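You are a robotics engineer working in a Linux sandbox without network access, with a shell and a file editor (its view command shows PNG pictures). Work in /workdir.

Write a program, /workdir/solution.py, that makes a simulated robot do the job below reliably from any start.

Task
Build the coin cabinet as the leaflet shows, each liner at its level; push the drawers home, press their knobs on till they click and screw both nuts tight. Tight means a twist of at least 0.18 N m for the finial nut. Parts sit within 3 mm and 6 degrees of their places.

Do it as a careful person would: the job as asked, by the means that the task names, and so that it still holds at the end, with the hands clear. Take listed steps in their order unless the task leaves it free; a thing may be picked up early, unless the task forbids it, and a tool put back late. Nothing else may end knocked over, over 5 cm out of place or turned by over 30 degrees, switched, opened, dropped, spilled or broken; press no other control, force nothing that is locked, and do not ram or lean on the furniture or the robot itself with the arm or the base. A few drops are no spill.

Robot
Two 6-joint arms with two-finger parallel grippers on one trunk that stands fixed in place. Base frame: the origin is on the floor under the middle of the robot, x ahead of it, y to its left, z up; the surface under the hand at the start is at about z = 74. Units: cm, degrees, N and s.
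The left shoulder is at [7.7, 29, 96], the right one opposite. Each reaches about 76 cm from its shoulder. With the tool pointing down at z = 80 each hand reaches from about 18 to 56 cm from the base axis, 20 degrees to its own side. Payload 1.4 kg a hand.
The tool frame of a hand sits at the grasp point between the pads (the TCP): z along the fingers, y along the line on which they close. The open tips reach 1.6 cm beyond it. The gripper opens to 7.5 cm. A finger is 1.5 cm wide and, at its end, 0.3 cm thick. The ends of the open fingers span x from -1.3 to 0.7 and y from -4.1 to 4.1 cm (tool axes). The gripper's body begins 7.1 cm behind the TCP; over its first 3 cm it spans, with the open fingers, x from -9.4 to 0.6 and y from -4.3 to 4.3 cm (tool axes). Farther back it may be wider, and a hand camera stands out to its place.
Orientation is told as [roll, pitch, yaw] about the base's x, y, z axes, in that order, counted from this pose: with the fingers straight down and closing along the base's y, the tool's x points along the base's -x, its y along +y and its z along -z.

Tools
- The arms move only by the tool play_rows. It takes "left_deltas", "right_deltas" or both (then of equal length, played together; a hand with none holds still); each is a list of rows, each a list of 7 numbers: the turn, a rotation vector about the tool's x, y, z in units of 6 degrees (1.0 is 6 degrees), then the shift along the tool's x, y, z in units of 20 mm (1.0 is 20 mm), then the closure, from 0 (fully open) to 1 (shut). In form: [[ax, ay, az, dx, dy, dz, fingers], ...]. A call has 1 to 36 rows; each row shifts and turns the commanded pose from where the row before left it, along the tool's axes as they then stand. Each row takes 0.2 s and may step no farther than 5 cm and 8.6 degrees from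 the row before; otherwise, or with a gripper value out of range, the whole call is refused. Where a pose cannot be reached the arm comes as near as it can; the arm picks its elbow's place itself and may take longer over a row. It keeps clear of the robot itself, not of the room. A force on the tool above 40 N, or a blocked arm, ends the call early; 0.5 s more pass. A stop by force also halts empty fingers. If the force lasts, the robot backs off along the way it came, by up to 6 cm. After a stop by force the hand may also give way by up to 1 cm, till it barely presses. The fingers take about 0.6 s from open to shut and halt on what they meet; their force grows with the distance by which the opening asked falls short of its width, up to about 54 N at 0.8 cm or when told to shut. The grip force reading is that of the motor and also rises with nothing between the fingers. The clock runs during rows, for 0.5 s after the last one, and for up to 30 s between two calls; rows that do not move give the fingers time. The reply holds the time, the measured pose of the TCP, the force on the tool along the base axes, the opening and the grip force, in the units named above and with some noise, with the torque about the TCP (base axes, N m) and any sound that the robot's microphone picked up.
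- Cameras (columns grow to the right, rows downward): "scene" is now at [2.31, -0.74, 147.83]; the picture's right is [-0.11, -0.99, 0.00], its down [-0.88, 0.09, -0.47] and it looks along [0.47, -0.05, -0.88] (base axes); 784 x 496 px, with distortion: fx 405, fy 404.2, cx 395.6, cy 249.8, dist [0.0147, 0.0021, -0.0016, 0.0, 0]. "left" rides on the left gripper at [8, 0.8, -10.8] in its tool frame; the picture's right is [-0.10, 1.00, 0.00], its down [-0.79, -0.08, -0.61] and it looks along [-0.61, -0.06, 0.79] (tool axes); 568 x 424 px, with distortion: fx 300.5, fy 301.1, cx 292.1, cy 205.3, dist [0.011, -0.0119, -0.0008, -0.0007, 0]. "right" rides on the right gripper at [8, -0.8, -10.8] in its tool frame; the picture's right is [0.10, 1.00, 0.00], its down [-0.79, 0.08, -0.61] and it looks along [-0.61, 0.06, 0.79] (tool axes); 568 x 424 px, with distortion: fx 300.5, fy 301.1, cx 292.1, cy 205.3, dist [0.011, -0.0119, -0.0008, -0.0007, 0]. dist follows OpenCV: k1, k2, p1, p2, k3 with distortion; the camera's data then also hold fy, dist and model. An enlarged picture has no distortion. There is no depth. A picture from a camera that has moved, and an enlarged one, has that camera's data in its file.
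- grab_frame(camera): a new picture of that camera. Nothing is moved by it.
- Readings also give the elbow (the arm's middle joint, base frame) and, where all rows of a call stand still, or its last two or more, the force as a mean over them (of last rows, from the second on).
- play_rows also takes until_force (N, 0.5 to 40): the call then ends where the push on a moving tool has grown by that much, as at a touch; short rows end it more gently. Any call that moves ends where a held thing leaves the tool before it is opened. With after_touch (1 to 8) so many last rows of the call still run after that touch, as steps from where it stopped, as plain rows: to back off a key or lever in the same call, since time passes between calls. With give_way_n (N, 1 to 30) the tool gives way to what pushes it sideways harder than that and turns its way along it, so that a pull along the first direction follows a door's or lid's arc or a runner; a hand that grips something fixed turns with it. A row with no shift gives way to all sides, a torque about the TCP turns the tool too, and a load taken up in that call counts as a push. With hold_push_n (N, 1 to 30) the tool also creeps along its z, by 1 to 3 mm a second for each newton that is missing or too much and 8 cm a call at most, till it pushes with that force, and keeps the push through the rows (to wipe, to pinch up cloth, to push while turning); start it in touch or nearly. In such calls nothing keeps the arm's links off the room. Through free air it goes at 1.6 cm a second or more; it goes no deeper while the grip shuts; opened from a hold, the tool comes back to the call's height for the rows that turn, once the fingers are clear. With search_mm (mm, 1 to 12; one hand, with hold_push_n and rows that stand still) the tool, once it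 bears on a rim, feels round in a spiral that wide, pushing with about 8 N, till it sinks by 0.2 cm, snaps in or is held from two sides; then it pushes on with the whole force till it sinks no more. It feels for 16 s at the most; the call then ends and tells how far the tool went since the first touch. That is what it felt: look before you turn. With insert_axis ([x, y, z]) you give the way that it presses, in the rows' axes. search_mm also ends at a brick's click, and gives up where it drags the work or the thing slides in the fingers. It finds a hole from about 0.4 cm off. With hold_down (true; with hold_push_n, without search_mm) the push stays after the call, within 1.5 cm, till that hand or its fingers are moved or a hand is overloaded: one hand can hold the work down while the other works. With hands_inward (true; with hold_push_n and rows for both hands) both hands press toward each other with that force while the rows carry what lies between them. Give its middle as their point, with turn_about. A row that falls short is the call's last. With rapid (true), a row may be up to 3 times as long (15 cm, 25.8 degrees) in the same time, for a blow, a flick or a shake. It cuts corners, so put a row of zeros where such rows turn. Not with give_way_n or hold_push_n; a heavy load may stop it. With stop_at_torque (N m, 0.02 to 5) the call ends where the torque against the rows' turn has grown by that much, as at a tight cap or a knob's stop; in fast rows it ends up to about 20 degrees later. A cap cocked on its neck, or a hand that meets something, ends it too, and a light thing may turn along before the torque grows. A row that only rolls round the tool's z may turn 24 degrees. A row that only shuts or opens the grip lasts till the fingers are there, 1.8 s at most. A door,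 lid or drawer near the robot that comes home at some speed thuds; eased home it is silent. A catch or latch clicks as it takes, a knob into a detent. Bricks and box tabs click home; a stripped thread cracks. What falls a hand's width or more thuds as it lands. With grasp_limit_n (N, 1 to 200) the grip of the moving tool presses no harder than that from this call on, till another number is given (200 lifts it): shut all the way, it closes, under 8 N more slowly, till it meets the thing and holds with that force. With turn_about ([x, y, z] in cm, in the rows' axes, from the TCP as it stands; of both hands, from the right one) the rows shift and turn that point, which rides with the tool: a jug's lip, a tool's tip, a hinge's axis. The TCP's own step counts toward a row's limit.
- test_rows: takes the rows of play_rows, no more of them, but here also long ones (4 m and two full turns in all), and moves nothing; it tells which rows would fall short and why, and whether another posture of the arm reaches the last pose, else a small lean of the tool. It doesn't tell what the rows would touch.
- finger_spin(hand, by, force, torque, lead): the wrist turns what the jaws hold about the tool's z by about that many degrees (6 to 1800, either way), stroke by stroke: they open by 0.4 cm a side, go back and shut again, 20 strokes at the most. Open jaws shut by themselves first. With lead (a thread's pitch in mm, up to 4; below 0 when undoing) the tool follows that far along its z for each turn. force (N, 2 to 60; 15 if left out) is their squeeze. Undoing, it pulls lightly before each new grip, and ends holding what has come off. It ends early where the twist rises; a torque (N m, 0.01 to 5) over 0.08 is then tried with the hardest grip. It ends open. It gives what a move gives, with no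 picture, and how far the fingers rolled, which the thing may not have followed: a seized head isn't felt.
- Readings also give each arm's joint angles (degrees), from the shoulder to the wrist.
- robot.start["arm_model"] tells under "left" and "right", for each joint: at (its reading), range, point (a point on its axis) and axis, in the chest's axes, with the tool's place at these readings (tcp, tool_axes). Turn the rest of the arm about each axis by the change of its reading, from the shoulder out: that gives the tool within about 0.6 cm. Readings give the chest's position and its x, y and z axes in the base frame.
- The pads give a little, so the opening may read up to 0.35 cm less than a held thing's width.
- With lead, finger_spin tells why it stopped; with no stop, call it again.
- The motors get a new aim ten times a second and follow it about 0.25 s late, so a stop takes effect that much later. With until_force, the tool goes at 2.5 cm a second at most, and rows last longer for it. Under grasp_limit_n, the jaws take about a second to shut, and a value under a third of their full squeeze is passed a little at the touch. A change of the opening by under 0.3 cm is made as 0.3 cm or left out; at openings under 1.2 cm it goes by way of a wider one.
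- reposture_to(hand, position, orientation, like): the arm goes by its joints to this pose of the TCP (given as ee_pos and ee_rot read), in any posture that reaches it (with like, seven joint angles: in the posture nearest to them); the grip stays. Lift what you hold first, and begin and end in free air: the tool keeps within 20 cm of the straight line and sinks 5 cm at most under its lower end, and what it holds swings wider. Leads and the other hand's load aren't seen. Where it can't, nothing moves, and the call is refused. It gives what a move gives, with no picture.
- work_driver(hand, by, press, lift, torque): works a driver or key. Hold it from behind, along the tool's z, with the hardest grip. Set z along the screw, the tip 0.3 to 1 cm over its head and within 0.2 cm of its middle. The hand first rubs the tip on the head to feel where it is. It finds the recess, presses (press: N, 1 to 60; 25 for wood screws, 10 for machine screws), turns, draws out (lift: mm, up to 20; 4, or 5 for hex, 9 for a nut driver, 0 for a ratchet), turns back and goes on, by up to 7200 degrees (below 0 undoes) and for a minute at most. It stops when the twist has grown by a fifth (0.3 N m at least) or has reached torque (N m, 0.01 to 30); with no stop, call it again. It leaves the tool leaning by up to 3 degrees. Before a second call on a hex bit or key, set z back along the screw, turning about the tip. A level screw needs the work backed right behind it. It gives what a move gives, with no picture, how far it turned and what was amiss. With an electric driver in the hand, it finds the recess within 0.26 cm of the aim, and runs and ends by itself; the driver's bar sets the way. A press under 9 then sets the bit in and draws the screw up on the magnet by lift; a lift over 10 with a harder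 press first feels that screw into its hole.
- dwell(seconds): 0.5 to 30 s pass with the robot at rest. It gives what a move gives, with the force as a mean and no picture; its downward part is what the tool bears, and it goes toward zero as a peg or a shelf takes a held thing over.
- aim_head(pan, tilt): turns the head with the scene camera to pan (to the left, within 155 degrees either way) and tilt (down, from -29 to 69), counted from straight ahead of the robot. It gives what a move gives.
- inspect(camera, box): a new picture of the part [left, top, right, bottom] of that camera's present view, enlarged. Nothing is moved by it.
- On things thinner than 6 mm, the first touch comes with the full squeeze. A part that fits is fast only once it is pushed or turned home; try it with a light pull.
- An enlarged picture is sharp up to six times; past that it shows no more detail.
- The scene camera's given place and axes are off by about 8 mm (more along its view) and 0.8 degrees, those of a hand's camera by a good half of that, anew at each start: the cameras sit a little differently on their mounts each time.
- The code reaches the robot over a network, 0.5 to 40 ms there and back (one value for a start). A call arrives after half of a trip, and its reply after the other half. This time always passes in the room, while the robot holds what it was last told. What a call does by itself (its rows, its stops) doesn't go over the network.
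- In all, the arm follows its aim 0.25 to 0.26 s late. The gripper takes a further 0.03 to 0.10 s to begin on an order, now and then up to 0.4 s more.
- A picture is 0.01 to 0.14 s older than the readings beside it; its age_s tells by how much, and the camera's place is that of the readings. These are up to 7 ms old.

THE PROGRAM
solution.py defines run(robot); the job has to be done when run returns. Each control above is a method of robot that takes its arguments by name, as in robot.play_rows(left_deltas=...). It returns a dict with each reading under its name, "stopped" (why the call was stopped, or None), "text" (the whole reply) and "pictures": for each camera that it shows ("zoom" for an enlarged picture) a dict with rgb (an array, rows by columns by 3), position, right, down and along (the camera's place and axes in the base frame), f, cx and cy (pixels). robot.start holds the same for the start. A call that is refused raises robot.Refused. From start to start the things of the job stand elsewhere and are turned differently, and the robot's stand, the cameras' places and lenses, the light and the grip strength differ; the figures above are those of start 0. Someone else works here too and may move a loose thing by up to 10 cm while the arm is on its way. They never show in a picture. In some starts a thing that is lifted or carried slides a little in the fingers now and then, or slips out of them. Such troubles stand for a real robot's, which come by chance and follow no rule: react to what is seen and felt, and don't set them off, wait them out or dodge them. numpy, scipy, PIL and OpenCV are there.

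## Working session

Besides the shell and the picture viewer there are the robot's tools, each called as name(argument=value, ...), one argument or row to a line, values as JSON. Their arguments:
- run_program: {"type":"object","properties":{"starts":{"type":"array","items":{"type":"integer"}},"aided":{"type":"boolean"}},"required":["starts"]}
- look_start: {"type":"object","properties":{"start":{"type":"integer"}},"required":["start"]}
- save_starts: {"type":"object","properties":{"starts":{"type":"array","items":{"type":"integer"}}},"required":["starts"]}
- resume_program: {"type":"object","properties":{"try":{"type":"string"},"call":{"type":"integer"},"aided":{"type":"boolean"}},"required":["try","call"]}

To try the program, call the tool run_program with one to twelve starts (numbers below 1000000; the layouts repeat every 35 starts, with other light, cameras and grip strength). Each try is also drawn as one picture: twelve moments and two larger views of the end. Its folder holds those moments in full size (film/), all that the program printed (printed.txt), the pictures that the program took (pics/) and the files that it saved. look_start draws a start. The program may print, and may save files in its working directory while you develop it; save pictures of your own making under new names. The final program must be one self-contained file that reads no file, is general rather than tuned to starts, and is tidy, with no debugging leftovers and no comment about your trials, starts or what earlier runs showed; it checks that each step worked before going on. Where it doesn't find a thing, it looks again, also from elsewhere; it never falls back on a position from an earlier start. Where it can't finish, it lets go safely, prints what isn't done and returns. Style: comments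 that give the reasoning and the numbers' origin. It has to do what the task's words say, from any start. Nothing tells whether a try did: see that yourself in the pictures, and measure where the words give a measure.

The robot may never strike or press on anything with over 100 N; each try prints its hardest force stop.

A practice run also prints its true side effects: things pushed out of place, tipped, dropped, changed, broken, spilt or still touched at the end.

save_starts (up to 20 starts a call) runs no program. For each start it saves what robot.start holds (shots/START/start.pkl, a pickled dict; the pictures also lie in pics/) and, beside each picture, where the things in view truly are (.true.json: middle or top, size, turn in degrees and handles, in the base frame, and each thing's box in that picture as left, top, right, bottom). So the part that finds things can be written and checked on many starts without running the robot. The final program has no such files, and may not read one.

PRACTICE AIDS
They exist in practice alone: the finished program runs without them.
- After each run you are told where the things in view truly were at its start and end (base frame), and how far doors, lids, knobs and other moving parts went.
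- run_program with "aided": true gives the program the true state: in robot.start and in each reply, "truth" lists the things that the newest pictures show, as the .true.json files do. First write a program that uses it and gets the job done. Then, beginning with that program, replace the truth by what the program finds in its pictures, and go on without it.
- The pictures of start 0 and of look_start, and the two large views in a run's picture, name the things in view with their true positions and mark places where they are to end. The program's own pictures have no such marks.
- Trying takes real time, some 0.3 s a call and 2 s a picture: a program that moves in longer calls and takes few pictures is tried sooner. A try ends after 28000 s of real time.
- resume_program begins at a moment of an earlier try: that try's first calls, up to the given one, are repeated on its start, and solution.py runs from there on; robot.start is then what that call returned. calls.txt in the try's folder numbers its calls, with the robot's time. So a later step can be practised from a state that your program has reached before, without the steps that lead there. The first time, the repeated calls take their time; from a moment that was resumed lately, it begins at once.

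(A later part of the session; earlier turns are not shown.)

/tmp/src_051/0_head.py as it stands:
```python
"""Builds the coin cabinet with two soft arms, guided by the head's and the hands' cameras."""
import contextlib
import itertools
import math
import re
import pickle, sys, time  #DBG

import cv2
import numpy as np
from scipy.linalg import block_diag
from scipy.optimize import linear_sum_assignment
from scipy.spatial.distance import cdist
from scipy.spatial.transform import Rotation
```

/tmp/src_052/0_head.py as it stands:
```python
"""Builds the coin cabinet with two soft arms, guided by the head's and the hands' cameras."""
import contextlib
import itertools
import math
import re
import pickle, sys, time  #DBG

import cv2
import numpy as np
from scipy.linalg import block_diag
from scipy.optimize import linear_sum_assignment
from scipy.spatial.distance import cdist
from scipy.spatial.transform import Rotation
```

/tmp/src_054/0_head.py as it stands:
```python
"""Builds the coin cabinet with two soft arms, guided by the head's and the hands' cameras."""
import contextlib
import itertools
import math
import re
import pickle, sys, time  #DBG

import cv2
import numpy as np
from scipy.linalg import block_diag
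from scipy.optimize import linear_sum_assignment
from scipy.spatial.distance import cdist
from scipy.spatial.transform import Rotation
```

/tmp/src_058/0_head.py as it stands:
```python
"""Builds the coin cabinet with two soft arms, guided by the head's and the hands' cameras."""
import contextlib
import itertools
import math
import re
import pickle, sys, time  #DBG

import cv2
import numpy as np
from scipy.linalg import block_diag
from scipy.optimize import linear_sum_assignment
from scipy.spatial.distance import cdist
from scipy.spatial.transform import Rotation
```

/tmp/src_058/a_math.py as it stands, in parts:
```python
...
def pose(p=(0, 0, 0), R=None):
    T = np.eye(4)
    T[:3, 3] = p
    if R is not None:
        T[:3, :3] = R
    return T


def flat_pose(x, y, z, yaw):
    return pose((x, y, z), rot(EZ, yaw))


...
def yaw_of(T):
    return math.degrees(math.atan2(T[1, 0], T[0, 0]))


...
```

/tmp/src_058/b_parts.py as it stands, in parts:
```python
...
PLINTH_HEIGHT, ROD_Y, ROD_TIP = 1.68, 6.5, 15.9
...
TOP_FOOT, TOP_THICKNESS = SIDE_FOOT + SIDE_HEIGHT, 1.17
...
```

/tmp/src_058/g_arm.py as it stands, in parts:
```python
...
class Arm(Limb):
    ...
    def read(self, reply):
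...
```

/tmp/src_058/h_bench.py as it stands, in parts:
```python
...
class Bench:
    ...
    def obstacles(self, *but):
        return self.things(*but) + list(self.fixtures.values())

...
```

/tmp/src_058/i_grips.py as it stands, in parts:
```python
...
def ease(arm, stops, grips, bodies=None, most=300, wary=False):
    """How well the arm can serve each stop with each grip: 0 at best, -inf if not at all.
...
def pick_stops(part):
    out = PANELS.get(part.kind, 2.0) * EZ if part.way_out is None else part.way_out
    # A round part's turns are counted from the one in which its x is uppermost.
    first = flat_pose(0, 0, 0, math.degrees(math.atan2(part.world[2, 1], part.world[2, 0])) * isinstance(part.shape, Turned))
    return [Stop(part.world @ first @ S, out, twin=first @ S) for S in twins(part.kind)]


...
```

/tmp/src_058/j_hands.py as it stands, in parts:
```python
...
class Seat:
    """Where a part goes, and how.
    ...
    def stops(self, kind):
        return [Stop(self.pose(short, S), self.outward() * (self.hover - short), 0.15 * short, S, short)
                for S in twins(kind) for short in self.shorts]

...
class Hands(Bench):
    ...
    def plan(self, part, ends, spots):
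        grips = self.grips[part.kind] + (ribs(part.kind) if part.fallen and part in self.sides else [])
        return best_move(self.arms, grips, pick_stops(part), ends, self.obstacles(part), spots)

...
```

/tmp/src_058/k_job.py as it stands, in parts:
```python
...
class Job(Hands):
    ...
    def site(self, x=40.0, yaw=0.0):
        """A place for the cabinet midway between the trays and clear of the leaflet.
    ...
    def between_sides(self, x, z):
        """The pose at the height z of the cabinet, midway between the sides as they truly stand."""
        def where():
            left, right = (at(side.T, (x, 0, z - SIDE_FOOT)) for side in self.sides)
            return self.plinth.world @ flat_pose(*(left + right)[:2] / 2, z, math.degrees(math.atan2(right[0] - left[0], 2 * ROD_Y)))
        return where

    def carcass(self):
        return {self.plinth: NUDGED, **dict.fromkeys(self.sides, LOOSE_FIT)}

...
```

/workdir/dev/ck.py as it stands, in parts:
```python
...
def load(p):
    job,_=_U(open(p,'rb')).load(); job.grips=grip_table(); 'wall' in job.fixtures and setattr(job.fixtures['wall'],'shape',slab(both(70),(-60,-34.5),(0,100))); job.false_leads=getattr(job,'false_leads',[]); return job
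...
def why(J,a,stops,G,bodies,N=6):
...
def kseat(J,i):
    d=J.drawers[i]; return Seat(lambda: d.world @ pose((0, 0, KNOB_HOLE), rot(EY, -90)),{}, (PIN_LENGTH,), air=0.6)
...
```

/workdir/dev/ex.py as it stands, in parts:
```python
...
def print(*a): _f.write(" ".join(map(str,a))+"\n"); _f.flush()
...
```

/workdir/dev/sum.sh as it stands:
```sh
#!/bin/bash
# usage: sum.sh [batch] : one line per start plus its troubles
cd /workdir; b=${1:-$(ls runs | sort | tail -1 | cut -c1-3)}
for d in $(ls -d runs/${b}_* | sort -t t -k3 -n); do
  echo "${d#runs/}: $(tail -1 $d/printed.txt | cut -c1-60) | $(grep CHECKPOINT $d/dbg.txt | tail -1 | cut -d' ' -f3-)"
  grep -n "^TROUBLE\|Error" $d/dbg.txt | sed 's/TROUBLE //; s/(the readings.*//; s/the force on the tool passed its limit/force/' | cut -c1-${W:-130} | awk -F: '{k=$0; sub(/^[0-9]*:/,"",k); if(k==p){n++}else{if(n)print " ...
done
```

```bash
cd /workdir && W=110 dev/sum.sh 058 | head -70; grep -n "CHECKPOINT" runs/058_start102/dbg.txt runs/058_start90/dbg.txt | cut -c1-120; grep -n "CHECKPOINT knob" runs/058_start72/dbg.txt
```

```text
058_start72: not done: knob 1 | end call 2373 real 3302 t 2561.7
   691:liner 4 the orange liner is not where or as it was 
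   975:knob 1 no grip on the knob 2 suits its place 
     +9
058_start73: all done | end call 1696 real 3150 t 2302.8
   887:knob 1 the knob 1 is not where or as it was 
   1172:knob 4 the knob 4 is not where or as it was 
     +1
058_start76: all done | end call 1538 real 3149 t 2158.1
   1002:knob 4 the right arm stopped in row 19 (right hand): the held thing left the tool; the commanded pose is 
   1063:knob 4 the knob 3 is not where or as it was 
058_start89: all done | end call 1573 real 3083 t 2208.9
058_start90: not done: right side | end call 471 real 804 t 495.4
   226:right side the left arm stopped in row 5 (left hand): the held thing left the tool; the commanded pose is 
   286:right side the right side is not where or as it was 
   314:right side the fingers missed the right side 
     +1
   368:right side the right side is not where or as it was 
   395:right side the fingers missed the right side 
     +1
   468:right side the right side is not where or as it was 
   514:right side the fingers missed the right side 
     +1
058_start92: all done | end call 1704 real 3305 t 2368.5
   1262:nut 1 the right arm stopped in row 4 (right hand): the held thing left the tool; the commanded pose is no
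058_start94: all done | end call 1581 real 3028 t 2193.9
058_start96: all done | end call 1705 real 3295 t 2334.4
   976:knob 2 the knob 4 is not where or as it was 
   1168:knob 3 the fingers missed the knob 1 
   1304:knob 4 the knob 1 is not where or as it was 
058_start97: all done | end call 1649 real 3240 t 2331.5
   985:knob 2 the knob 4 is not where or as it was 
058_start99: all done | end call 1705 real 3257 t 2401.2
   1099:knob 3 the knob 1 is not where or as it was 
058_start102: not done: back | end call 436 real 768 t 419.1
   299:back the back is not seen in its place 
   378:back no hand reaches there 
     +8
058_start103: all done | end call 1953 real 3452 t 2635.4
   1248:knob 3 the knob 1 is not where or as it was 
   1297:knob 3 the knob 2 or its place is not seen 
runs/058_start102/dbg.txt:1:=== CHECKPOINT survey call 0 real 5 t None
runs/058_start102/dbg.txt:93:=== CHECKPOINT plinth call 34 real 146 t 53.7
runs/058_start102/dbg.txt:120:=== CHECKPOINT left tray near call 77 real 196 t 104.1
runs/058_start102/dbg.txt:131:=== CHECKPOINT left side call 91 real 219 t 121.0
runs/058_start102/dbg.txt:188:=== CHECKPOINT right side call 151 real 307 t 187.5
runs/058_start102/dbg.txt:270:=== CHECKPOINT back call 242 real 424 t 296.6
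runs/058_start102/dbg.txt:516:=== CHECKPOINT end call 436 real 768 t 419.1
runs/058_start90/dbg.txt:1:=== CHECKPOINT survey call 0 real 1 t None
runs/058_start90/dbg.txt:91:=== CHECKPOINT plinth call 29 real 150 t 45.0
runs/058_start90/dbg.txt:142:=== CHECKPOINT left tray near call 110 real 234 t 140.7
runs/058_start90/dbg.txt:153:=== CHECKPOINT left side call 125 real 254 t 157.9
runs/058_start90/dbg.txt:216:=== CHECKPOINT right side call 194 real 338 t 234.7
runs/058_start90/dbg.txt:561:=== CHECKPOINT end call 471 real 804 t 495.4
822:=== CHECKPOINT knob 1 call 769 real 1419 t 937.7
```

```bash
cd /workdir && sed -n 270,380p runs/058_start102/dbg.txt | grep -v "   spot" | cut -c1-200
```

```text
=== CHECKPOINT back call 242 real 424 t 296.6
TAKE back left score -5.0 tcp [ 0.   -2.96 11.22] z [ 0.   -0.17 -0.98] x [ 0.   -0.98  0.17] to (array([26.19,  4.33, 74.  ]), 150)
travel right 1 legs to [ 23.76 -33.23 112.85] [-10. -30.  95.  80.   0.   0.] lag [ 0.58 -0.41  0.62 -0.01 -0.16  0.23]
travel left 2 legs to [52.19 34.94 88.86] [-3. 55. 48. 83.  9. 87.] lag [ 0.    0.69 -0.84  0.56 -0.04  0.31]
 look #24 c247 True [0.93] left [-0.09 -0.08 -0.1  -0.18  0.34 -0.21] 
      back [ 0.   -0.02 -0.02 -0.14  0.27 -0.54] 0.97/130 0.97/215 | 85 80 85 86 100
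 at grip, miss [-0.03  0.03  0.   -0.07  0.1  -0.22] opening 2.30
 closed 0.4
PUT back left [26.19  4.33 74.  ] 0
travel left 3 legs to [27.46  6.79 86.9 ] [-55.  27. 100.  63.   8.  63.] lag [ 0.27 -0.07  0.2  -0.42  0.25  0.62]
 look #25 c255 True [0.92] left [ 0.13 -0.08  0.04 -0.28 -0.19  0.16] 
      back [-0.01 -0.    0.25 -0.26  0.48  0.31] 0.94/46 0.00/0 | 91 90 80 98 100 90
  line up: miss 0.35 [-0.01 -0.2   0.27  0.04 -0.49  0.26]
   step 0.25 -> 1.23 astray 0.20 [-0.1  -0.16  0.   -0.19  0.13 -0.21] lag [ 0.2  0.1  0.2 -0.3 -0.2  0.3] F [-0.5 -0.5  0.3]
   step 0.25 -> 1.01 astray 0.14 [-0.08 -0.08  0.   -0.18  0.13 -0.31] lag [ 0.2  0.1  0.2 -0.3 -0.4  0.1] F [0.2 0.2 1.5]
   step 0.25 -> 0.83 astray 0.09 [-0.08  0.    0.    0.32  0.02  0.06] lag [-0.1  0.2  0.2 -0.3 -0.  -0. ] F [-0.5  0.6  1.6]
   step 0.25 -> 0.56 astray 0.06 [-0.03  0.03  0.    0.32  0.02 -0.05] lag [-0.2  0.3  0.1 -0.1  0.1 -0.2] F [-0.2  1.8  0.5]
   step 0.25 -> 0.22 astray 0.17 [ 0.14  0.04  0.    0.02 -0.18 -0.29] lag [-0.   0.3 -0.1 -0.1  0.1 -0.3] F [ 2.8 -2.6  0.4]
   step 0.17 -> 0.10 astray 0.17 [ 0.11  0.09  0.    0.02 -0.19 -0.29] lag [ 0.   0.2  0.1 -0.3  0.2 -0.3] F [ 0.8 -0.3  1.3]
   step 0.17 -> -0.06 astray 0.15 [ 0.13  0.01  0.    0.02 -0.19 -0.19] lag [-0.1  0.3 -0.  -0.2  0.2 -0.3] F [0.7 0.4 1.6]
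   step 0.17 -> -0.21 astray 0.14 [ 0.12  0.04  0.    0.02 -0.19 -0.19] lag [-0.   0.3  0.1 -0.3  0.2 -0.3] F [0.6 0.6 0.4]
   step 0.17 -> -0.41 astray 0.11 [ 0.07  0.06  0.    0.02 -0.19 -0.19] lag [-0.   0.2  0.2 -0.3  0.2 -0.3] F [-0.6  0.6  2.7]
   step 0.17 -> -0.45 astray 0.07 [ 0.04  0.02  0.   -0.08 -0.1  -0.2 ] lag [-0.   0.3  0.3 -0.5  0.  -0.2] F [-0.4 -0.5  6. ]
   step 0.17 -> -0.50 astray 0.11 [ 0.05 -0.08  0.   -0.18 -0.   -0.21] lag [-0.1  0.6  0.1 -0.6 -0.1 -0.3] F [ 0.8 -3.7  9.7]
 look #26 c272 False [0.56, 0.5, 0.55] left [ 0.01 -0.09 -0.1  -0.16  0.02 -0.02] 
      back [ 0.29 -0.21 -0.    1.    1.51  0.14] 0.35/62 0.00/0 | 94 76 80 97 99 90
 look #27 c272 False [0.56, 0.52, 0.52] left [ 0.04 -0.11 -0.11 -0.19  0.01 -0.03] 
      back [0.01 0.64 0.18 4.24 3.63 0.05] 0.32/60 0.12/9 | 93 76 80 97 98 89
 placed back False off 0.41 [ 0.02 -0.13 -0.37 -0.18 -0.   -0.11]
TROUBLE back the back is not seen in its place 
travel left 1 legs to [ 24.18  34.5  113.93] [ 10. -30.  95.  80.   0.   0.] lag [ 0.45 -0.15 -0.07  0.62 -0.59  0.12]
TROUBLE back no hand reaches there 
```

```bash
cd /workdir && sed -n 216,400p runs/058_start90/dbg.txt | grep -v "   spot \(dr\|kn\|nu\|gr\|re\|bl\|or\|to\|pl\|bo\)" | cut -c1-200
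```

```text
=== CHECKPOINT right side call 194 real 338 t 234.7
TAKE right side left score -1.2 tcp [ 1.82  0.   11.25] z [ 0.5   0.   -0.87] x [-0.87  0.   -0.5 ] to (array([39.64, -2.58, 75.39]), 1)
travel right 1 legs to [ 25.02 -32.82 111.46] [-10. -30.  95.  80.   0.   0.] lag [ 0.92 -0.24 -0.65  0.67 -1.44  0.92]
travel left 3 legs to [46.27 22.81 89.71] [ -16.   37.   75.   75.   26. -110.] lag [ 0.13  0.51 -0.13 -0.26  0.2  -0.4 ]
 look #19 c199 True [0.9] left [ 0.08 -0.27 -0.09 -0.33 -0.21 -0.1 ] 
      right side [ 0.02  0.11 -0.01 -0.21  0.29  0.03] 0.77/439 0.98/947 | 94 84 90 89 90 92 80
 at grip, miss [-0.05  0.03 -0.04  0.05 -0.07 -0.17] opening 3.12
 closed 1.36
PUT right side left [39.71 -2.53 75.39] 0
      REPLY play_rows stopped in row 5 (left hand): the held thing left the tool; the commanded pose is now the measured one {'stopped in row 5 (left hand)': 'the held thing left the tool; the command
TROUBLE right side the left arm stopped in row 5 (left hand): the held thing left the tool; the commanded pose is now the measured one 
travel left 1 legs to [ 24.23  33.43 112.12] [ 10. -30.  95.  80.   0.   0.] lag [ 0.24  0.23 -0.52  0.49 -0.31  0.44]
   spot back [51.58 32.23 74.78] 0 0.98 445 False
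   spot right side [46.4  23.23 74.86] -93 0.34 197 False
   spot right side [46.6  22.91 74.86] 90 0.22 266 False
   spot right side [45.77 40.9  74.91] -89 0.23 93 False
   spot right side [46.36 41.34 74.95] 91 0.24 280 False
   spot right side [39.84 10.74 74.  ] 2 0.57 65 True
   spot right side [35.6  24.82 74.8 ] 0 0.28 112 False
   spot right side [34.38 -3.15 74.  ] -179 0.38 203 False
   spot right side [40.02 10.02 74.  ] 8 0.43 44 True
   spot right side [40.07 10.83 74.  ] -178 0.85 100 True
   spot right side [36.2  24.81 74.8 ] 180 0.18 240 False
   spot right side [34.91 -3.57 74.  ] 1 0.32 336 False
   spot right side [40.7  10.63 74.  ] -176 0.51 198 True
   spot right side [58.73  0.38 74.  ] 72 0.24 284 True
   spot right side [59.09  0.26 74.  ] 86 0.26 294 True
   spot right side [71.56 19.04 74.  ] 89 0.33 323 True
   spot right side [65.43 20.74 73.99] 155 0.23 246 True
   spot right side [35.85 16.97 74.68] 1 0.65 367 False
   spot right side [72.02 23.56 74.01] 89 0.37 361 True
   spot right side [74.79 33.32 73.99] 20 0.28 106 True
   spot right side [58.64 -0.91 74.  ] 63 0.22 270 True
   spot right side [70.58 31.82 73.99] 17 0.36 139 True
   spot right side [35.36 24.8  74.8 ] 0 0.28 112 False
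   spot right side [67.4  31.14 74.  ] 16 0.32 124 True
   spot right side [58.95  1.26 74.  ] 89 0.28 311 True
   spot right side [58.93 -0.34 74.01] -91 0.54 173 True
   spot right side [59.19  0.12 74.02] -91 0.73 244 True
   spot right side [71.97 19.13 74.  ] -91 0.47 195 True
   spot right side [66.39 19.67 74.  ] -25 0.27 103 True
   spot right side [35.31 17.58 74.77] -179 0.85 724 False
   spot right side [72.02 22.7  74.  ] -91 0.47 192 True
   spot right side [74.15 34.36 73.99] -164 0.28 191 True
   spot right side [58.75 -0.82 74.01] -116 0.39 177 True
   spot right side [70.6  33.19 74.  ] -164 0.28 191 True
   spot right side [35.43 23.93 74.8 ] -166 0.14 167 False
   spot right side [67.24 31.17 74.  ] -166 0.26 198 True
   spot right side [58.95  0.11 74.  ] -91 0.58 192 True
TAKE right side left score -3.6 tcp [ 2.18  0.   11.25] z [-0.5   0.   -0.87] x [ 0.87  0.   -0.5 ] to (array([26.74,  3.64, 74.  ]), 120)
travel left 1 legs to [31.51 14.47 88.94] [-42.   3. 123.  37.  25. -37.] lag [-0.13  0.22 -0.47  0.21  0.47 -0.42]
 look #20 c228 False [0.6, 0.51, 0.62] left [-0.06 -0.17  0.02 -0.4   0.17 -0.17] 
      right side [-0.17  0.3   0.01 -0.14 -0.19 -1.28] 0.44/118 0.00/0 | 85 94 63 58 95 97
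TROUBLE right side the right side is not where or as it was 
travel left 1 legs to [ 24.06  33.53 111.97] [ 10. -30.  95.  80.   0.   0.] lag [-0.55  0.66 -1.07  0.61  0.29 -0.12]
travel right 1 legs to [ 24.97 -32.73 111.83] [-10. -30.  95.  80.   0.   0.] lag [ 0.26 -0.29  0.26  0.23 -0.87  0.38]
   spot right side [35.3  17.62 74.68] -179 0.9 980 False
   spot back [51.54 32.21 74.76] 0 0.98 445 False
TAKE right side right score -3.7 tcp [ 2.18  0.   11.25] z [-0.5   0.   -0.87] x [ 0.87  0.   -0.5 ] to (array([26.26,  3.64, 74.  ]), -120)
travel right 2 legs to [31.45 14.37 89.12] [ 64.  37.  76.  39. -21.  61.] lag [-0.14  0.14  0.2  -0.57 -0.29  0.01]
 look #21 c252 True [0.67, 0.67, 0.67] right [ 0.07  0.01  0.01 -0.23  0.17  0.48] 
      right side [ 0.26  0.05  0.   -0.14 -0.06  1.27] 0.57/148 0.00/0 | 97 96 69 55 95 93
 at grip, miss [ 0.02  0.02 -0.08  0.02 -0.28  0.05] opening 3.12
 closed 0.0
TROUBLE right side the fingers missed the right side 
travel right 2 legs to [ 24.78 -32.66 111.67] [-10. -30.  95.  80.   0.   0.] lag [-0.4   0.26 -0.38  0.42  0.17 -0.24]
   spot right side [35.53 17.59 74.57] -179 0.87 801 False
   spot back [51.56 32.19 74.75] 1 0.98 445 False
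TAKE right side left score -3.8 tcp [ 2.07  0.   11.14] z [-0.26  0.   -0.97] x [ 0.97  0.   -0.26] to (array([26.74,  3.64, 74.  ]), 120)
travel left 1 legs to [33.16 14.27 89.6 ] [-34.  16. 107.  53.  15. -34.] lag [ 0.02  0.5   0.46 -0.71  0.3  -0.29]
 look #22 c283 True [0.65, 0.47, 0.66] left [-0.04 -0.18  0.09 -0.41 -0.   -0.02] 
      right side [-0.4   0.38 -0.04 -0.66 -0.08  0.48] 0.53/143 0.00/0 | 95 95 66 52 93 84
 look #23 c287 True [0.63, 0.58, 0.65] left [-0.02 -0.04 -0.03 -0.03  0.02 -0.08] 
      right side [-0.41  0.08 -0.02 -0.11 -0.14 -1.19] 0.51/161 0.00/0 | 95 95 70 56 94 85
 at grip, miss [-0.06  0.05  0.04 -0.16  0.21 -0.12] opening 2.12
 closed 0.0
TROUBLE right side the fingers missed the right side 
travel left 1 legs to [ 24.54  33.47 112.58] [ 10. -30.  95.  80.   0.   0.] lag [ 0.3  -0.7   0.88  0.23 -0.29  0.41]
   spot right side [34.67 17.69 74.24] -179 0.86 703 False
   spot back [51.55 32.18 74.73] 0 0.98 448 False
TAKE right side left score -3.8 tcp [-0.38  0.   11.14] z [-0.71  0.   -0.71] x [ 0.71  0.   -0.71] to (array([26.78,  3.5 , 74.  ]), 90)
travel left 1 legs to [31.93 14.2  88.94] [-47.  -4. 138.  18.  36. -35.] lag [ 0.3   0.2   1.11 -1.36  0.22  0.1 ]
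 look #24 c318 False [0.62, 0.54, 0.61] left [ 0.01 -0.08 -0.06 -0.21 -0.1   0.11] 
      right side [-0.12  0.36 -0.01 -0.22 -0.11 -2.36] 0.44/74 0.00/0 | 92 94 65 24 99 95
TROUBLE right side the right side is not where or as it was 
travel left 1 legs to [ 24.53  33.34 112.53] [ 10. -30.  95.  80.   0.   0.] lag [ 0.97 -0.83  0.9   0.03 -0.58  0.55]
   spot right side [34.71 17.7  74.24] -178 0.91 1123 False
   spot back [51.53 32.17 74.71] 0 0.98 452 False
TAKE right side right score -4.2 tcp [ 2.07  0.   11.14] z [-0.26  0.   -0.97] x [ 0.97  0.   -0.26] to (array([26.26,  3.64, 74.  ]), -120)
travel right 1 legs to [32.45 14.75 89.11] [58. 47. 58. 54. -5. 57.] lag [-0.23 -0.44  1.36 -0.71 -0.07  0.07]
 look #25 c341 True [0.71, 0.68, 0.7] right [-0.06  0.13 -0.03  0.1  -0.04  0.46] 
      right side [ 0.02  0.11 -0.   -0.76  0.12  2.03] 0.61/164 0.00/0 | 93 96 73 53 99 100
 at grip, miss [-0.1   0.01 -0.02  0.08 -0.03  0.25] opening 2.12
 closed 0.0
TROUBLE right side the fingers missed the right side 
travel right 2 legs to [ 24.83 -32.64 111.66] [-10. -30.  95.  80.   0.   0.] lag [-0.61  0.19 -0.43  0.34  0.35 -0.5 ]
```

```bash
cd /workdir && sed -n 822,1010p runs/058_start72/dbg.txt | grep -v "   spot \(dr\|nu\|gr\|re\|bl\|or\|to\|pl\|bo\)\|   step\|^travel" | cut -c1-190 | head -110
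```

```text
=== CHECKPOINT knob 1 call 769 real 1419 t 937.7
cabinet 0.7692753117665813 2.982142411785983
choose {0: np.float64(-8.163755750527434), 1: np.float64(-2.7585708648322305), 2: np.float64(-8.018747968505256), 3: -inf}
TAKE knob 2 left score -2.8 tcp [0.96 0.   2.26] z [-0.64  0.   -0.77] x [-0.77  0.    0.64] to (array([37.73, 14.65, 76.91]), 81)
 look #78 c774 False [0.74, 0.69, 0.72] left [-0.04  0.15 -0.28  0.45  0.09 -0.03] 
      knob 2 [-0.05  0.04  0.03 -0.14 -0.06 -2.05] 0.87/26 0.55/48 0.00/0 | 73 100 100
 look #79 c774 True [0.82, 0.75, 0.79] left [-0.06  0.16 -0.25  0.45  0.15 -0.04] | 73 100 100
   spot knob 2 [ 33.35 -26.78  75.69] 114 0.63 80 False
   spot knob 2 [ 33.71 -25.12  75.6 ] -173 0.51 88 False
   spot knob 2 [ 33.89 -25.94  75.67] -117 0.41 78 False
   spot knob 2 [ 33.59 -24.81  75.61] -155 0.51 80 False
   spot knob 2 [ 33.63 -24.91  75.6 ] -159 0.5 77 False
   spot knob 2 [ 33.44 -25.39  75.64] -86 0.48 85 False
   spot knob 2 [ 33.71 -25.15  75.71] 52 0.48 102 False
   spot knob 2 [ 32.93 -25.45  75.65] -65 0.63 95 False
   spot knob 2 [ 32.88 -25.38  75.66] -73 0.64 96 False
   spot knob 2 [ 32.56 -25.01  75.7 ] 110 0.54 87 False
   spot knob 2 [ 32.43 -25.6   75.65] -52 0.47 85 False
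   spot knob 2 [ 32.19 -25.72  75.67] -35 0.34 67 False
   spot knob 2 [ 31.96 -25.71  75.69] 154 0.44 94 False
   spot knob 2 [ 31.86 -25.93  75.71] 17 0.43 86 False
   spot knob 2 [ 31.81 -25.86  75.73] 5 0.44 86 False
   spot knob 2 [ 32.23 -26.55  75.68] -165 0.39 63 False
   spot knob 2 [ 32.12 -26.45  75.72] -132 0.41 85 False
   spot knob 2 [ 32.55 -26.7   75.73] 86 0.49 92 False
   spot knob 2 [ 32.55 -26.69  75.73] 80 0.51 92 False
   spot knob 2 [ 33.36 -27.07  75.68] 113 0.63 77 False
   spot knob 2 [ 33.27 -26.68  75.72] 117 0.78 98 False
   spot knob 2 [ 33.28 -26.67  75.73] 110 0.76 95 False
   spot knob 2 [ 33.31 -26.68  75.72] 105 0.71 90 False
   spot knob 2 [ 33.56 -26.56  75.72] 133 0.5 78 False
   spot knob 2 [ 33.63 -26.5   75.71] -32 0.43 81 False
   spot knob 2 [ 33.31 -25.59  76.47] -176 0.36 66 False
   spot knob 2 [ 33.42 -25.07  76.43] -139 0.37 66 False
   spot knob 2 [ 33.18 -24.95  76.44] -113 0.41 83 False
   spot knob 2 [ 32.94 -25.07  76.41] -89 0.45 84 False
   spot knob 2 [ 32.29 -25.19  76.47] -47 0.47 102 False
   spot knob 2 [ 32.16 -25.22  76.49] -36 0.46 95 False
   spot knob 2 [ 31.98 -25.88  76.45] 7 0.4 80 False
   spot knob 2 [ 32.16 -26.07  76.47] 34 0.35 70 False
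   spot knob 2 [ 32.34 -26.15  76.41] 59 0.48 85 False
   spot knob 2 [ 32.57 -26.26  76.47] 78 0.43 86 False
   spot knob 2 [ 33.36 -26.35  76.43] 127 0.45 86 False
   spot knob 2 [ 33.49 -26.05  76.42] 148 0.4 74 False
   spot knob 2 [ 32.85 -25.67  76.52] 171 0.42 62 False
  reversed? [21.000000000000014, -89.00000000000003]
 at grip, miss [ 0.05 -0.04  0.04 -0.04 -0.05  0.1 ] opening 3.60
 closed 1.63
PUT knob 2 left [25.36  5.24 74.9 ] 0
 look #80 c785 True [0.62, 0.81, 0.66] left [ 0.04  0.03 -0.06  0.03  0.09  0.25] 
      knob 2 [ 0.12 -0.03 -0.19 -0.05 -4.09 -0.05] 0.75/15 0.71/45 0.80/24 | 86 93 98 87 89
  line up: miss 0.65 [ 0.19  0.29  0.53 -3.85  0.04  0.44]
 look #81 c801 True [0.62, 0.62, 0.94] left [-0.05  0.06 -0.13  0.1  -0.12 -0.35] 
      knob 2 [-0.37 -0.29  0.01  1.4  -0.01  0.05] 0.94/32 0.98/111 0.97/76 | 89 97 79 100 89 100
 placed knob 2 True off 0.73 [-0.08 -0.13 -0.71 -0.13  0.15 -0.24]
 watch left from [ 0.89 17.93  8.58] sine 0.94 [np.float64(0.29)]
 look #82 c806 True [0.91, 0.9, 0.9] left [ 0.05 -0.02 -0.01 -0.14  0.    0.18] 
      knob 2 [-0.05 -0.09 -0.01  0.03 -0.   -0.18] 0.82/27 0.95/110 0.99/80 | 79 90 82 100 96 85 94
  reversed? [178.0, -5.000000000000004]
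TAKE knob 2 left score -1.2 tcp [1.1  0.   1.83] z [-0.82  0.   -0.57] x [-0.57  0.    0.82] to (array([25.43, 13.24, 74.9 ]), -90)
 look #83 c811 True [0.91] left [ 0.04  0.01  0.06  0.05 -0.2  -0.06] 
      knob 2 [ 0.06  0.    0.02  0.01 -0.    0.23] 0.83/30 0.94/109 1.00/6 | 80 100 79 100 94 90
  reversed? [115.00000000000001, 31.000000000000032]
 at grip, miss [ 0.06  0.02  0.03  0.17 -0.15  0.24] opening 3.60
 closed 1.63
PUT knob 2 left [25.43 13.24 74.9 ] 0
 look #84 c822 True [0.9, 0.89, 0.89] left [-0.07 -0.03 -0.06 -0.08  0.17 -0.15] 
      knob 2 [-0.1   0.    0.1   0.01  0.7   0.01] 1.00/19 0.98/60 0.00/0 | 59 76 84 83 79 100 95
  line up: miss 0.42 [ 0.04 -0.11  0.37  0.9   0.06 -0.06]
 look #85 c838 True [0.79, 0.64, 0.85] left [-0.07  0.02 -0.03  0.02  0.17 -0.02] 
      knob 2 [ 0.16  0.08  0.04  0.6   0.01 -0.04] 0.75/27 0.88/110 1.00/65 | 78 79 83 74 82 84
 placed knob 2 True off 0.23 [-0.07  0.15 -0.15 -0.01 -0.12  0.63]
 watch left from [ 0.89 17.93  8.58] sine 0.97 [np.float64(0.39)]
 look #86 c843 True [0.89, 0.88, 0.88] left [-0.08  0.02 -0.04  0.06  0.23  0.06] 
      knob 2 [-0.07 -0.01 -0.05 -0.02 -0.   -0.11] 0.85/28 0.91/106 0.99/81 | 85 66 83 80 92 97 77
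  reversed? [171.0, -90.00000000000009]
TAKE knob 2 left score -1.3 tcp [1.1  0.   1.83] z [-0.82  0.   -0.57] x [-0.57  0.    0.82] to (array([25.43, 13.24, 74.9 ]), -90)
 look #87 c848 True [0.89, 0.89, 0.89] left [ 0.03 -0.05  0.03 -0.17 -0.08 -0.09] 
      knob 2 [ 0.01 -0.   -0.01 -0.02 -0.   -0.47] 0.73/27 0.97/114 1.00/57 | 80 78 84 85 74 88 89
  reversed? [162.0, 23.0]
 at grip, miss [ 0.05  0.02 -0.03  0.09  0.04  0.13] opening 3.60
 closed 1.63
PUT knob 2 left [25.43 13.24 74.9 ] 0
 look #88 c857 True [0.88, 0.91, 0.88] left [-0.01 -0.   -0.02 -0.03 -0.02 -0.05] 
      knob 2 [-0.05  0.01  0.05 -0.1  -0.18 -0.14] 1.00/19 1.00/60 0.83/5 | 73 78 82 86 79 100 96
  line up: miss 0.48 [-0.01 -0.1   0.46 -0.14  0.24 -0.28]
 look #89 c873 True [0.78, 0.53, 0.85] left [-0.12  0.01 -0.02 -0.04  0.21 -0.1 ] 
      knob 2 [ 0.3  -0.02 -0.06  0.37 -0.01 -0.34] 0.78/28 0.91/115 0.98/59 | 80 84 78 73 82 86
 placed knob 2 True off 0.32 [-0.09  0.28 -0.1  -0.38 -0.25  0.27]
 watch left from [-4.61 21.51 10.28] sine 0.95 [np.float64(0.54)]
 look #90 c878 True [0.9, 0.88, 0.88] left [-0.16  0.02 -0.17  0.15  0.15 -0.32] 
      knob 2 [-0.01 -0.01  0.   -0.   -0.    0.03] 0.93/25 0.91/107 0.98/80 | 92 78 77 76 92 50 69
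  reversed? [167.00000000000003, -46.999999999999936]
TAKE knob 2 left score -1.2 tcp [1.1  0.   1.83] z [-0.82  0.   -0.57] x [-0.57  0.    0.82] to (array([25.43, 13.24, 74.9 ]), -90)
 look #91 c883 True [0.86, 0.87, 0.88] left [-0.09 -0.   -0.03 -0.09  0.27  0.09] 
      knob 2 [-0.    0.03 -0.04  0.02 -0.   -0.11] 0.78/29 0.94/110 0.98/55 | 79 76 84 80 65 86 86
  reversed? [146.00000000000003, -7.99999999999998]
 at grip, miss [ 0.05  0.01  0.07  0.1  -0.05  0.13] opening 3.60
 closed 1.63
PUT knob 2 left [25.43 13.24 74.9 ] 0
 look #92 c893 True [0.77, 0.91, 0.91] left [-0.05 -0.03 -0.03 -0.07 -0.04 -0.33] 
      knob 2 [-0.03  0.   -0.01 -0.05  0.25 -0.07] 1.00/19 1.00/59 0.83/10 | 74 78 82 84 75 100 91
  line up: miss 0.54 [ 0.13  0.09  0.51  0.17  0.1  -0.35]
 look #93 c909 True [0.85, 0.81, 0.89] left [-0.06  0.01 -0.04  0.    0.1  -0.08] 
      knob 2 [-0.24  0.04  0.08  0.41 -0.01 -0.44] 0.81/29 0.95/121 0.94/59 | 77 85 84 85 75 82 94
 placed knob 2 True off 0.28 [-0.11 -0.16 -0.2  -0.09 -0.61  0.17]
TROUBLE knob 1 no grip on the knob 2 suits its place 
  on rails drawer 1 out -0.11 -> -0.11 [470, 410, 410, 79, 69, -105, -54, -42, -123, -76, -80, -182, -284, -279, -289, -276]
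  on rails drawer 4 out -0.03 -> -0.03 [181, 122, 123, 15, 22, 13, -9, -52, -56, -59, -194, -208, -257, -250, -410, -472]
  on rails drawer 3 out -0.11 -> -0.11 [184, 122, 122, 72, 67, -12, -10, -10, -200, -186, -224, -365, -404, -471, -487, -516]
```

```bash
cd /workdir && cat > dev/t24.py <<'E'
exec(open('/workdir/dev/ck.py').read())
import time
J=load('runs/058_start72/ck_knob_1.pkl')
print('plinth',J.plinth.T[:3,3],yaw_of(J.plinth.T),'site',J.site(45,-12)[:3,3],yaw_of(J.site(45,-12)),'leaflet',J.fixtures['leaflet'].T[:3,3],yaw_of(J.fixtures['leaflet'].T))
G=[g for g in J.grips['knob'] if g.firm]
k=J.knobs[1]
def sc(i):
    st=kseat(J,i).stops('knob')
    return [ease(a,st,G,J.obstacles(k)).max(0) for a in J.arms]
T0=J.plinth.T.copy()
for i in range(4): print(i,[s.round(1) for s in sc(i)])
for a in J.arms: why(J,a,kseat(J,0).stops('knob'),G,J.obstacles(k),4)
for dx in (-2,0,1):
  for yaw in (-30,-24,-18,-12,-6,0,6,12,18,24):
    J.plinth.T=flat_pose(T0[0,3]+dx,T0[1,3],74,yaw)
    print(dx,yaw,[[ (round(s.max(),1),int(np.isfinite(s).sum())) for s in sc(i)] for i in (0,1,3)])
E
python3 dev/t24.py | sed 's/np.float64//g' | cut -c1-220
```

```text
plinth [43.02 13.67 74.01] -9.51070450937936 site [43.79 13.63 74.  ] -12.492050914199725 leaflet [54.29 10.77 74.  ] 1.215695726961108
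0 [array([-inf, -inf, -inf, -inf, -inf, -inf, -inf, -inf,  -2., -inf, -inf, -inf, -inf, -inf, -inf, -inf, -inf, -inf]), array([-inf, -inf, -inf, -inf, -inf, -inf, -inf, -inf, -inf, -inf, -inf, -inf, -inf, -inf, -inf, -in
1 [array([-inf, -inf, -inf, -inf, -inf, -inf, -inf, -inf, -1.2, -inf, -0.7, -inf, -inf, -inf, -inf, -inf, -inf, -1.6]), array([-inf, -0.8, -inf, -inf, -inf, -inf, -inf, -inf, -inf, -inf, -inf, -inf, -inf, -inf, -inf, -in
2 [array([-inf, -inf, -inf, -inf, -inf, -inf, -inf, -inf, -1. , -inf, -0.4, -inf, -0.6, -inf, -1.6, -inf, -inf, -2.4]), array([-inf, -0.8, -inf, -inf, -inf, -inf, -inf, -inf, -inf, -inf, -inf, -inf, -inf, -inf, -2.7, -in
3 [array([-inf, -inf, -inf, -inf, -inf, -inf, -inf, -inf, -0.3, -inf, -0.4, -inf, -0.6, -inf, -1.1, -inf, -inf, -inf]), array([-inf, -0.8, -inf, -0.9, -inf, -inf, -inf, -inf, -inf, -inf, -0.4, -inf, -0.6, -inf, -1.3, -in
left joints ok 80 -0.0 room ok 1 -2.0
   -0.6 g8 z [ 0.71 -0.44 -0.55] x [-0.69 -0.28 -0.66] trunk 0.69 [-16.  29. 161. -64. -12. -31.] {'plinth': 0.15, 'left side': 0.11, 'plate': 0.09}
   -0.9 g8 z [ 0.68 -0.57 -0.45] x [-0.72 -0.43 -0.54] trunk 0.82 [ -8.  40. 161. -79. -27. -40.] {'plinth': -0.0, 'left side': 0.04, 'drawer 1': 0.14}
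   -0.4 g8 z [ 0.73 -0.29 -0.62] x [-0.66 -0.09 -0.74] trunk 0.53 [-25.  22. 159. -51.   4. -24.] {'left side': 0.15, 'drawer 1': 0.14, 'plate': -0.06}
   -0.1 g8 z [ 0.76 -0.12 -0.64] x [-0.63  0.1  -0.77] trunk 0.36 [-34.  20. 155. -41.  20. -19.] {'drawer 1': 0.18, 'plate': -0.22}
right joints ok 74 -0.0 room ok 0 -inf
   -1.0 g1 z [ 0.3   0.2  -0.93] x [ 0.94 -0.22  0.25] trunk 1.30 [  62.   55.   77.   32.   -8. -113.] {'mast': -0.05}
   -0.5 g1 z [ 0.37  0.63 -0.68] x [ 0.92 -0.33  0.19] trunk 1.30 [  59.   47.  111.  -22.    3. -109.] {'plinth': -0.24}
   -0.2 g1 z [ 0.39  0.78 -0.48] x [ 0.92 -0.38  0.13] trunk 1.30 [  57.   53.  118.  -50.    7. -105.] {'plinth': -0.39}
   -0.7 g3 z [ 0.14  0.85 -0.5 ] x [ 0.99 -0.16  0.  ] trunk 1.30 [  51.   51.  116.  -41.   27. -110.] {'plinth': -0.45, 'right side': -0.28, 'drawer 1': -0.18, 'drawer 4': -0.22}
-2 -30 [[((-1.4), 2), ((-inf), 0)], [((-0.3), 3), ((-inf), 0)], [((-0.2), 5), ((-1.4), 1)]]
-2 -24 [[((-1.6), 1), ((-inf), 0)], [((-0.5), 3), ((-inf), 0)], [((-0.3), 5), ((-0.7), 2)]]
-2 -18 [[((-inf), 0), ((-inf), 0)], [((-1.7), 1), ((-inf), 0)], [((-0.4), 3), ((-0.5), 2)]]
-2 -12 [[((-inf), 0), ((-inf), 0)], [((-inf), 0), ((-inf), 0)], [((-0.5), 3), ((-0.9), 3)]]
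-2 -6 [[((-inf), 0), ((-inf), 0)], [((-2.7), 1), ((-0.9), 1)], [((-0.6), 3), ((-0.8), 4)]]
-2 0 [[((-inf), 0), ((-inf), 0)], [((-1.4), 1), ((-1.4), 1)], [((-0.6), 4), ((-0.6), 5)]]
-2 6 [[((-inf), 0), ((-inf), 0)], [((-1.8), 3), ((-0.9), 2)], [((-0.6), 5), ((-0.6), 5)]]
-2 12 [[((-2.1), 2), ((-inf), 0)], [((-0.7), 4), ((-1.2), 1)], [((-0.4), 10), ((-0.4), 7)]]
-2 18 [[((-0.7), 4), ((-inf), 0)], [((-0.4), 4), ((-1.1), 3)], [((-0.3), 10), ((-0.4), 8)]]
-2 24 [[((-0.4), 4), ((-inf), 0)], [((-0.3), 8), ((-0.3), 4)], [((-0.2), 12), ((-0.3), 8)]]
0 -30 [[((-1.1), 2), ((-inf), 0)], [((-0.3), 3), ((-inf), 0)], [((-0.2), 5), ((-0.3), 2)]]
0 -24 [[((-0.8), 2), ((-inf), 0)], [((-0.4), 3), ((-inf), 0)], [((-0.3), 5), ((-0.3), 2)]]
0 -18 [[((-1.2), 2), ((-inf), 0)], [((-0.4), 3), ((-inf), 0)], [((-0.3), 5), ((-0.6), 4)]]
0 -12 [[((-1.5), 1), ((-inf), 0)], [((-0.4), 3), ((-0.7), 1)], [((-0.3), 6), ((-0.6), 4)]]
0 -6 [[((-inf), 0), ((-inf), 0)], [((-0.8), 1), ((-0.9), 2)], [((-0.3), 4), ((-0.4), 6)]]
0 0 [[((-inf), 0), ((-inf), 0)], [((-1.7), 2), ((-0.8), 2)], [((-0.3), 5), ((-0.4), 7)]]
0 6 [[((-inf), 0), ((-inf), 0)], [((-0.8), 3), ((-0.8), 3)], [((-0.3), 6), ((-0.3), 9)]]
0 12 [[((-1.5), 3), ((-1.5), 1)], [((-0.4), 8), ((-0.3), 5)], [((-0.3), 11), ((-0.3), 10)]]
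0 18 [[((-0.4), 7), ((-0.4), 2)], [((-0.2), 9), ((-0.2), 5)], [((-0.2), 12), ((-0.2), 10)]]
0 24 [[((-0.2), 7), ((-0.4), 2)], [((-0.2), 10), ((-0.2), 5)], [((-0.1), 13), ((-0.2), 10)]]
1 -30 [[((-0.9), 2), ((-inf), 0)], [((-0.3), 3), ((-inf), 0)], [((-0.2), 5), ((-0.3), 2)]]
1 -24 [[((-0.6), 2), ((-inf), 0)], [((-0.3), 3), ((-inf), 0)], [((-0.2), 5), ((-0.4), 3)]]
1 -18 [[((-0.6), 2), ((-inf), 0)], [((-0.3), 3), ((-0.7), 1)], [((-0.2), 5), ((-0.6), 5)]]
1 -12 [[((-0.4), 2), ((-2.2), 1)], [((-0.3), 3), ((-0.8), 1)], [((-0.2), 5), ((-0.4), 6)]]
1 -6 [[((-0.6), 2), ((-inf), 0)], [((-0.3), 3), ((-0.4), 3)], [((-0.3), 5), ((-0.3), 8)]]
1 0 [[((-0.7), 2), ((-inf), 0)], [((-0.3), 3), ((-0.3), 5)], [((-0.3), 5), ((-0.3), 9)]]
1 6 [[((-0.4), 2), ((-1.0), 2)], [((-0.3), 5), ((-0.2), 5)], [((-0.2), 8), ((-0.2), 11)]]
1 12 [[((-0.2), 2), ((-0.4), 2)], [((-0.2), 9), ((-0.2), 6)], [((-0.2), 11), ((-0.2), 12)]]
1 18 [[((-0.2), 7), ((-0.4), 2)], [((-0.2), 10), ((-0.2), 5)], [((-0.2), 12), ((-0.2), 11)]]
1 24 [[((-0.2), 7), ((-0.2), 2)], [((-0.2), 10), ((-0.2), 6)], [((-0.2), 13), ((-0.2), 10)]]
```

```bash
cd /workdir && cat > dev/t25.py <<'E'
exec(open('/workdir/dev/ck.py').read())
import time
J=load('runs/058_start102/ck_back.pkl'); b=J.back
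print('plinth',J.plinth.T[:3,3],yaw_of(J.plinth.T),'back',b.T[:3,3],yaw_of(b.T))
mouth = J.between_sides(4.81, TOP_FOOT); drop = TOP_FOOT - PLINTH_HEIGHT
seat=Seat(lambda: mouth() @ pose((0, 0, -drop)), J.carcass(), (drop, drop - 0.53))
m=J.plan(b,seat.stops('back'),list); print(m and (m.arm.name,m.score,m.grip.T[:3,3],m.grip.T[:3,2]))
G=J.grips['back']
for a in J.arms:
    t=ease(a,pick_stops(b),G,J.obstacles(b),450).max(0); l=ease(a,seat.stops('back'),G,J.obstacles(b)).max(0)
    l2=ease(a,seat.stops('back'),G,J.obstacles(b),2000).max(0)
    print(a.name,len(G),np.isfinite(t).sum(),t.max(),np.isfinite(l).sum(),l.max(),np.isfinite(l2).sum(),(t+l).max(),(t+l2).max())
    for j in np.argsort(-(t+l))[:4]: print('  ',G[j].T[:3,3],G[j].T[:3,2],t[j],l[j])
E
python3 dev/t25.py; grep -h "TAKE back\|TAKE board" runs/05[1248]_*/dbg.txt | awk '{print $2,$5}' | sort | uniq -c | sort -k2,2 -k3,3n | awk '{printf "%s %s x%s; ", $2,$3,$1}'
```

```text
plinth [39.63  4.12 74.01] 0.35325211877888407 back [52.3  32.44 74.65] -0.7433628335909475
None
left 246 72 -1.2781344637118355 64 -0.01475696460473202 64 -inf -inf
   [ 0.   -1.97 11.02] [ 0.   -0.87 -0.5 ] -inf -0.11125909095072445
   [ 0.   -2.1  11.11] [ 0.   -0.82 -0.57] -inf -0.01475696460473202
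   [ 0.   -2.24 11.18] [ 0.   -0.77 -0.64] -inf -0.02606144983643486
   [ 0.   -2.24 11.18] [ 0.   -0.77 -0.64] -inf -inf
right 246 0 -inf 54 -0.019511410180546827 54 -inf -inf
   [ 0.   -1.97 11.02] [ 0.   -0.87 -0.5 ] -inf -0.09108440959587813
   [ 0.   -2.1  11.11] [ 0.   -0.82 -0.57] -inf -0.019511410180546886
   [ 0.   -2.24 11.18] [ 0.   -0.77 -0.64] -inf -0.052667218136083355
   [ 0.   -2.24 11.18] [ 0.   -0.77 -0.64] -inf -inf
back -5.0 x1; back -1.4 x1; back -1.2 x1; back -1.0 x2; back -0.8 x1; back -0.7 x1; back -0.6 x5; back -0.5 x3; back -0.4 x5; back -0.3 x17; back -0.2 x8; board -2.9 x1; board -2.3 x1; board -1.7 x1; board -1.6 x2; board -1.4 x1; board -1.1 x1; board -1.0 x2; board -0.9 x4; board -0.8 x2; board -0.7 x5; board -0.6 x7; board -0.5 x10; board -0.4 x2; 
```

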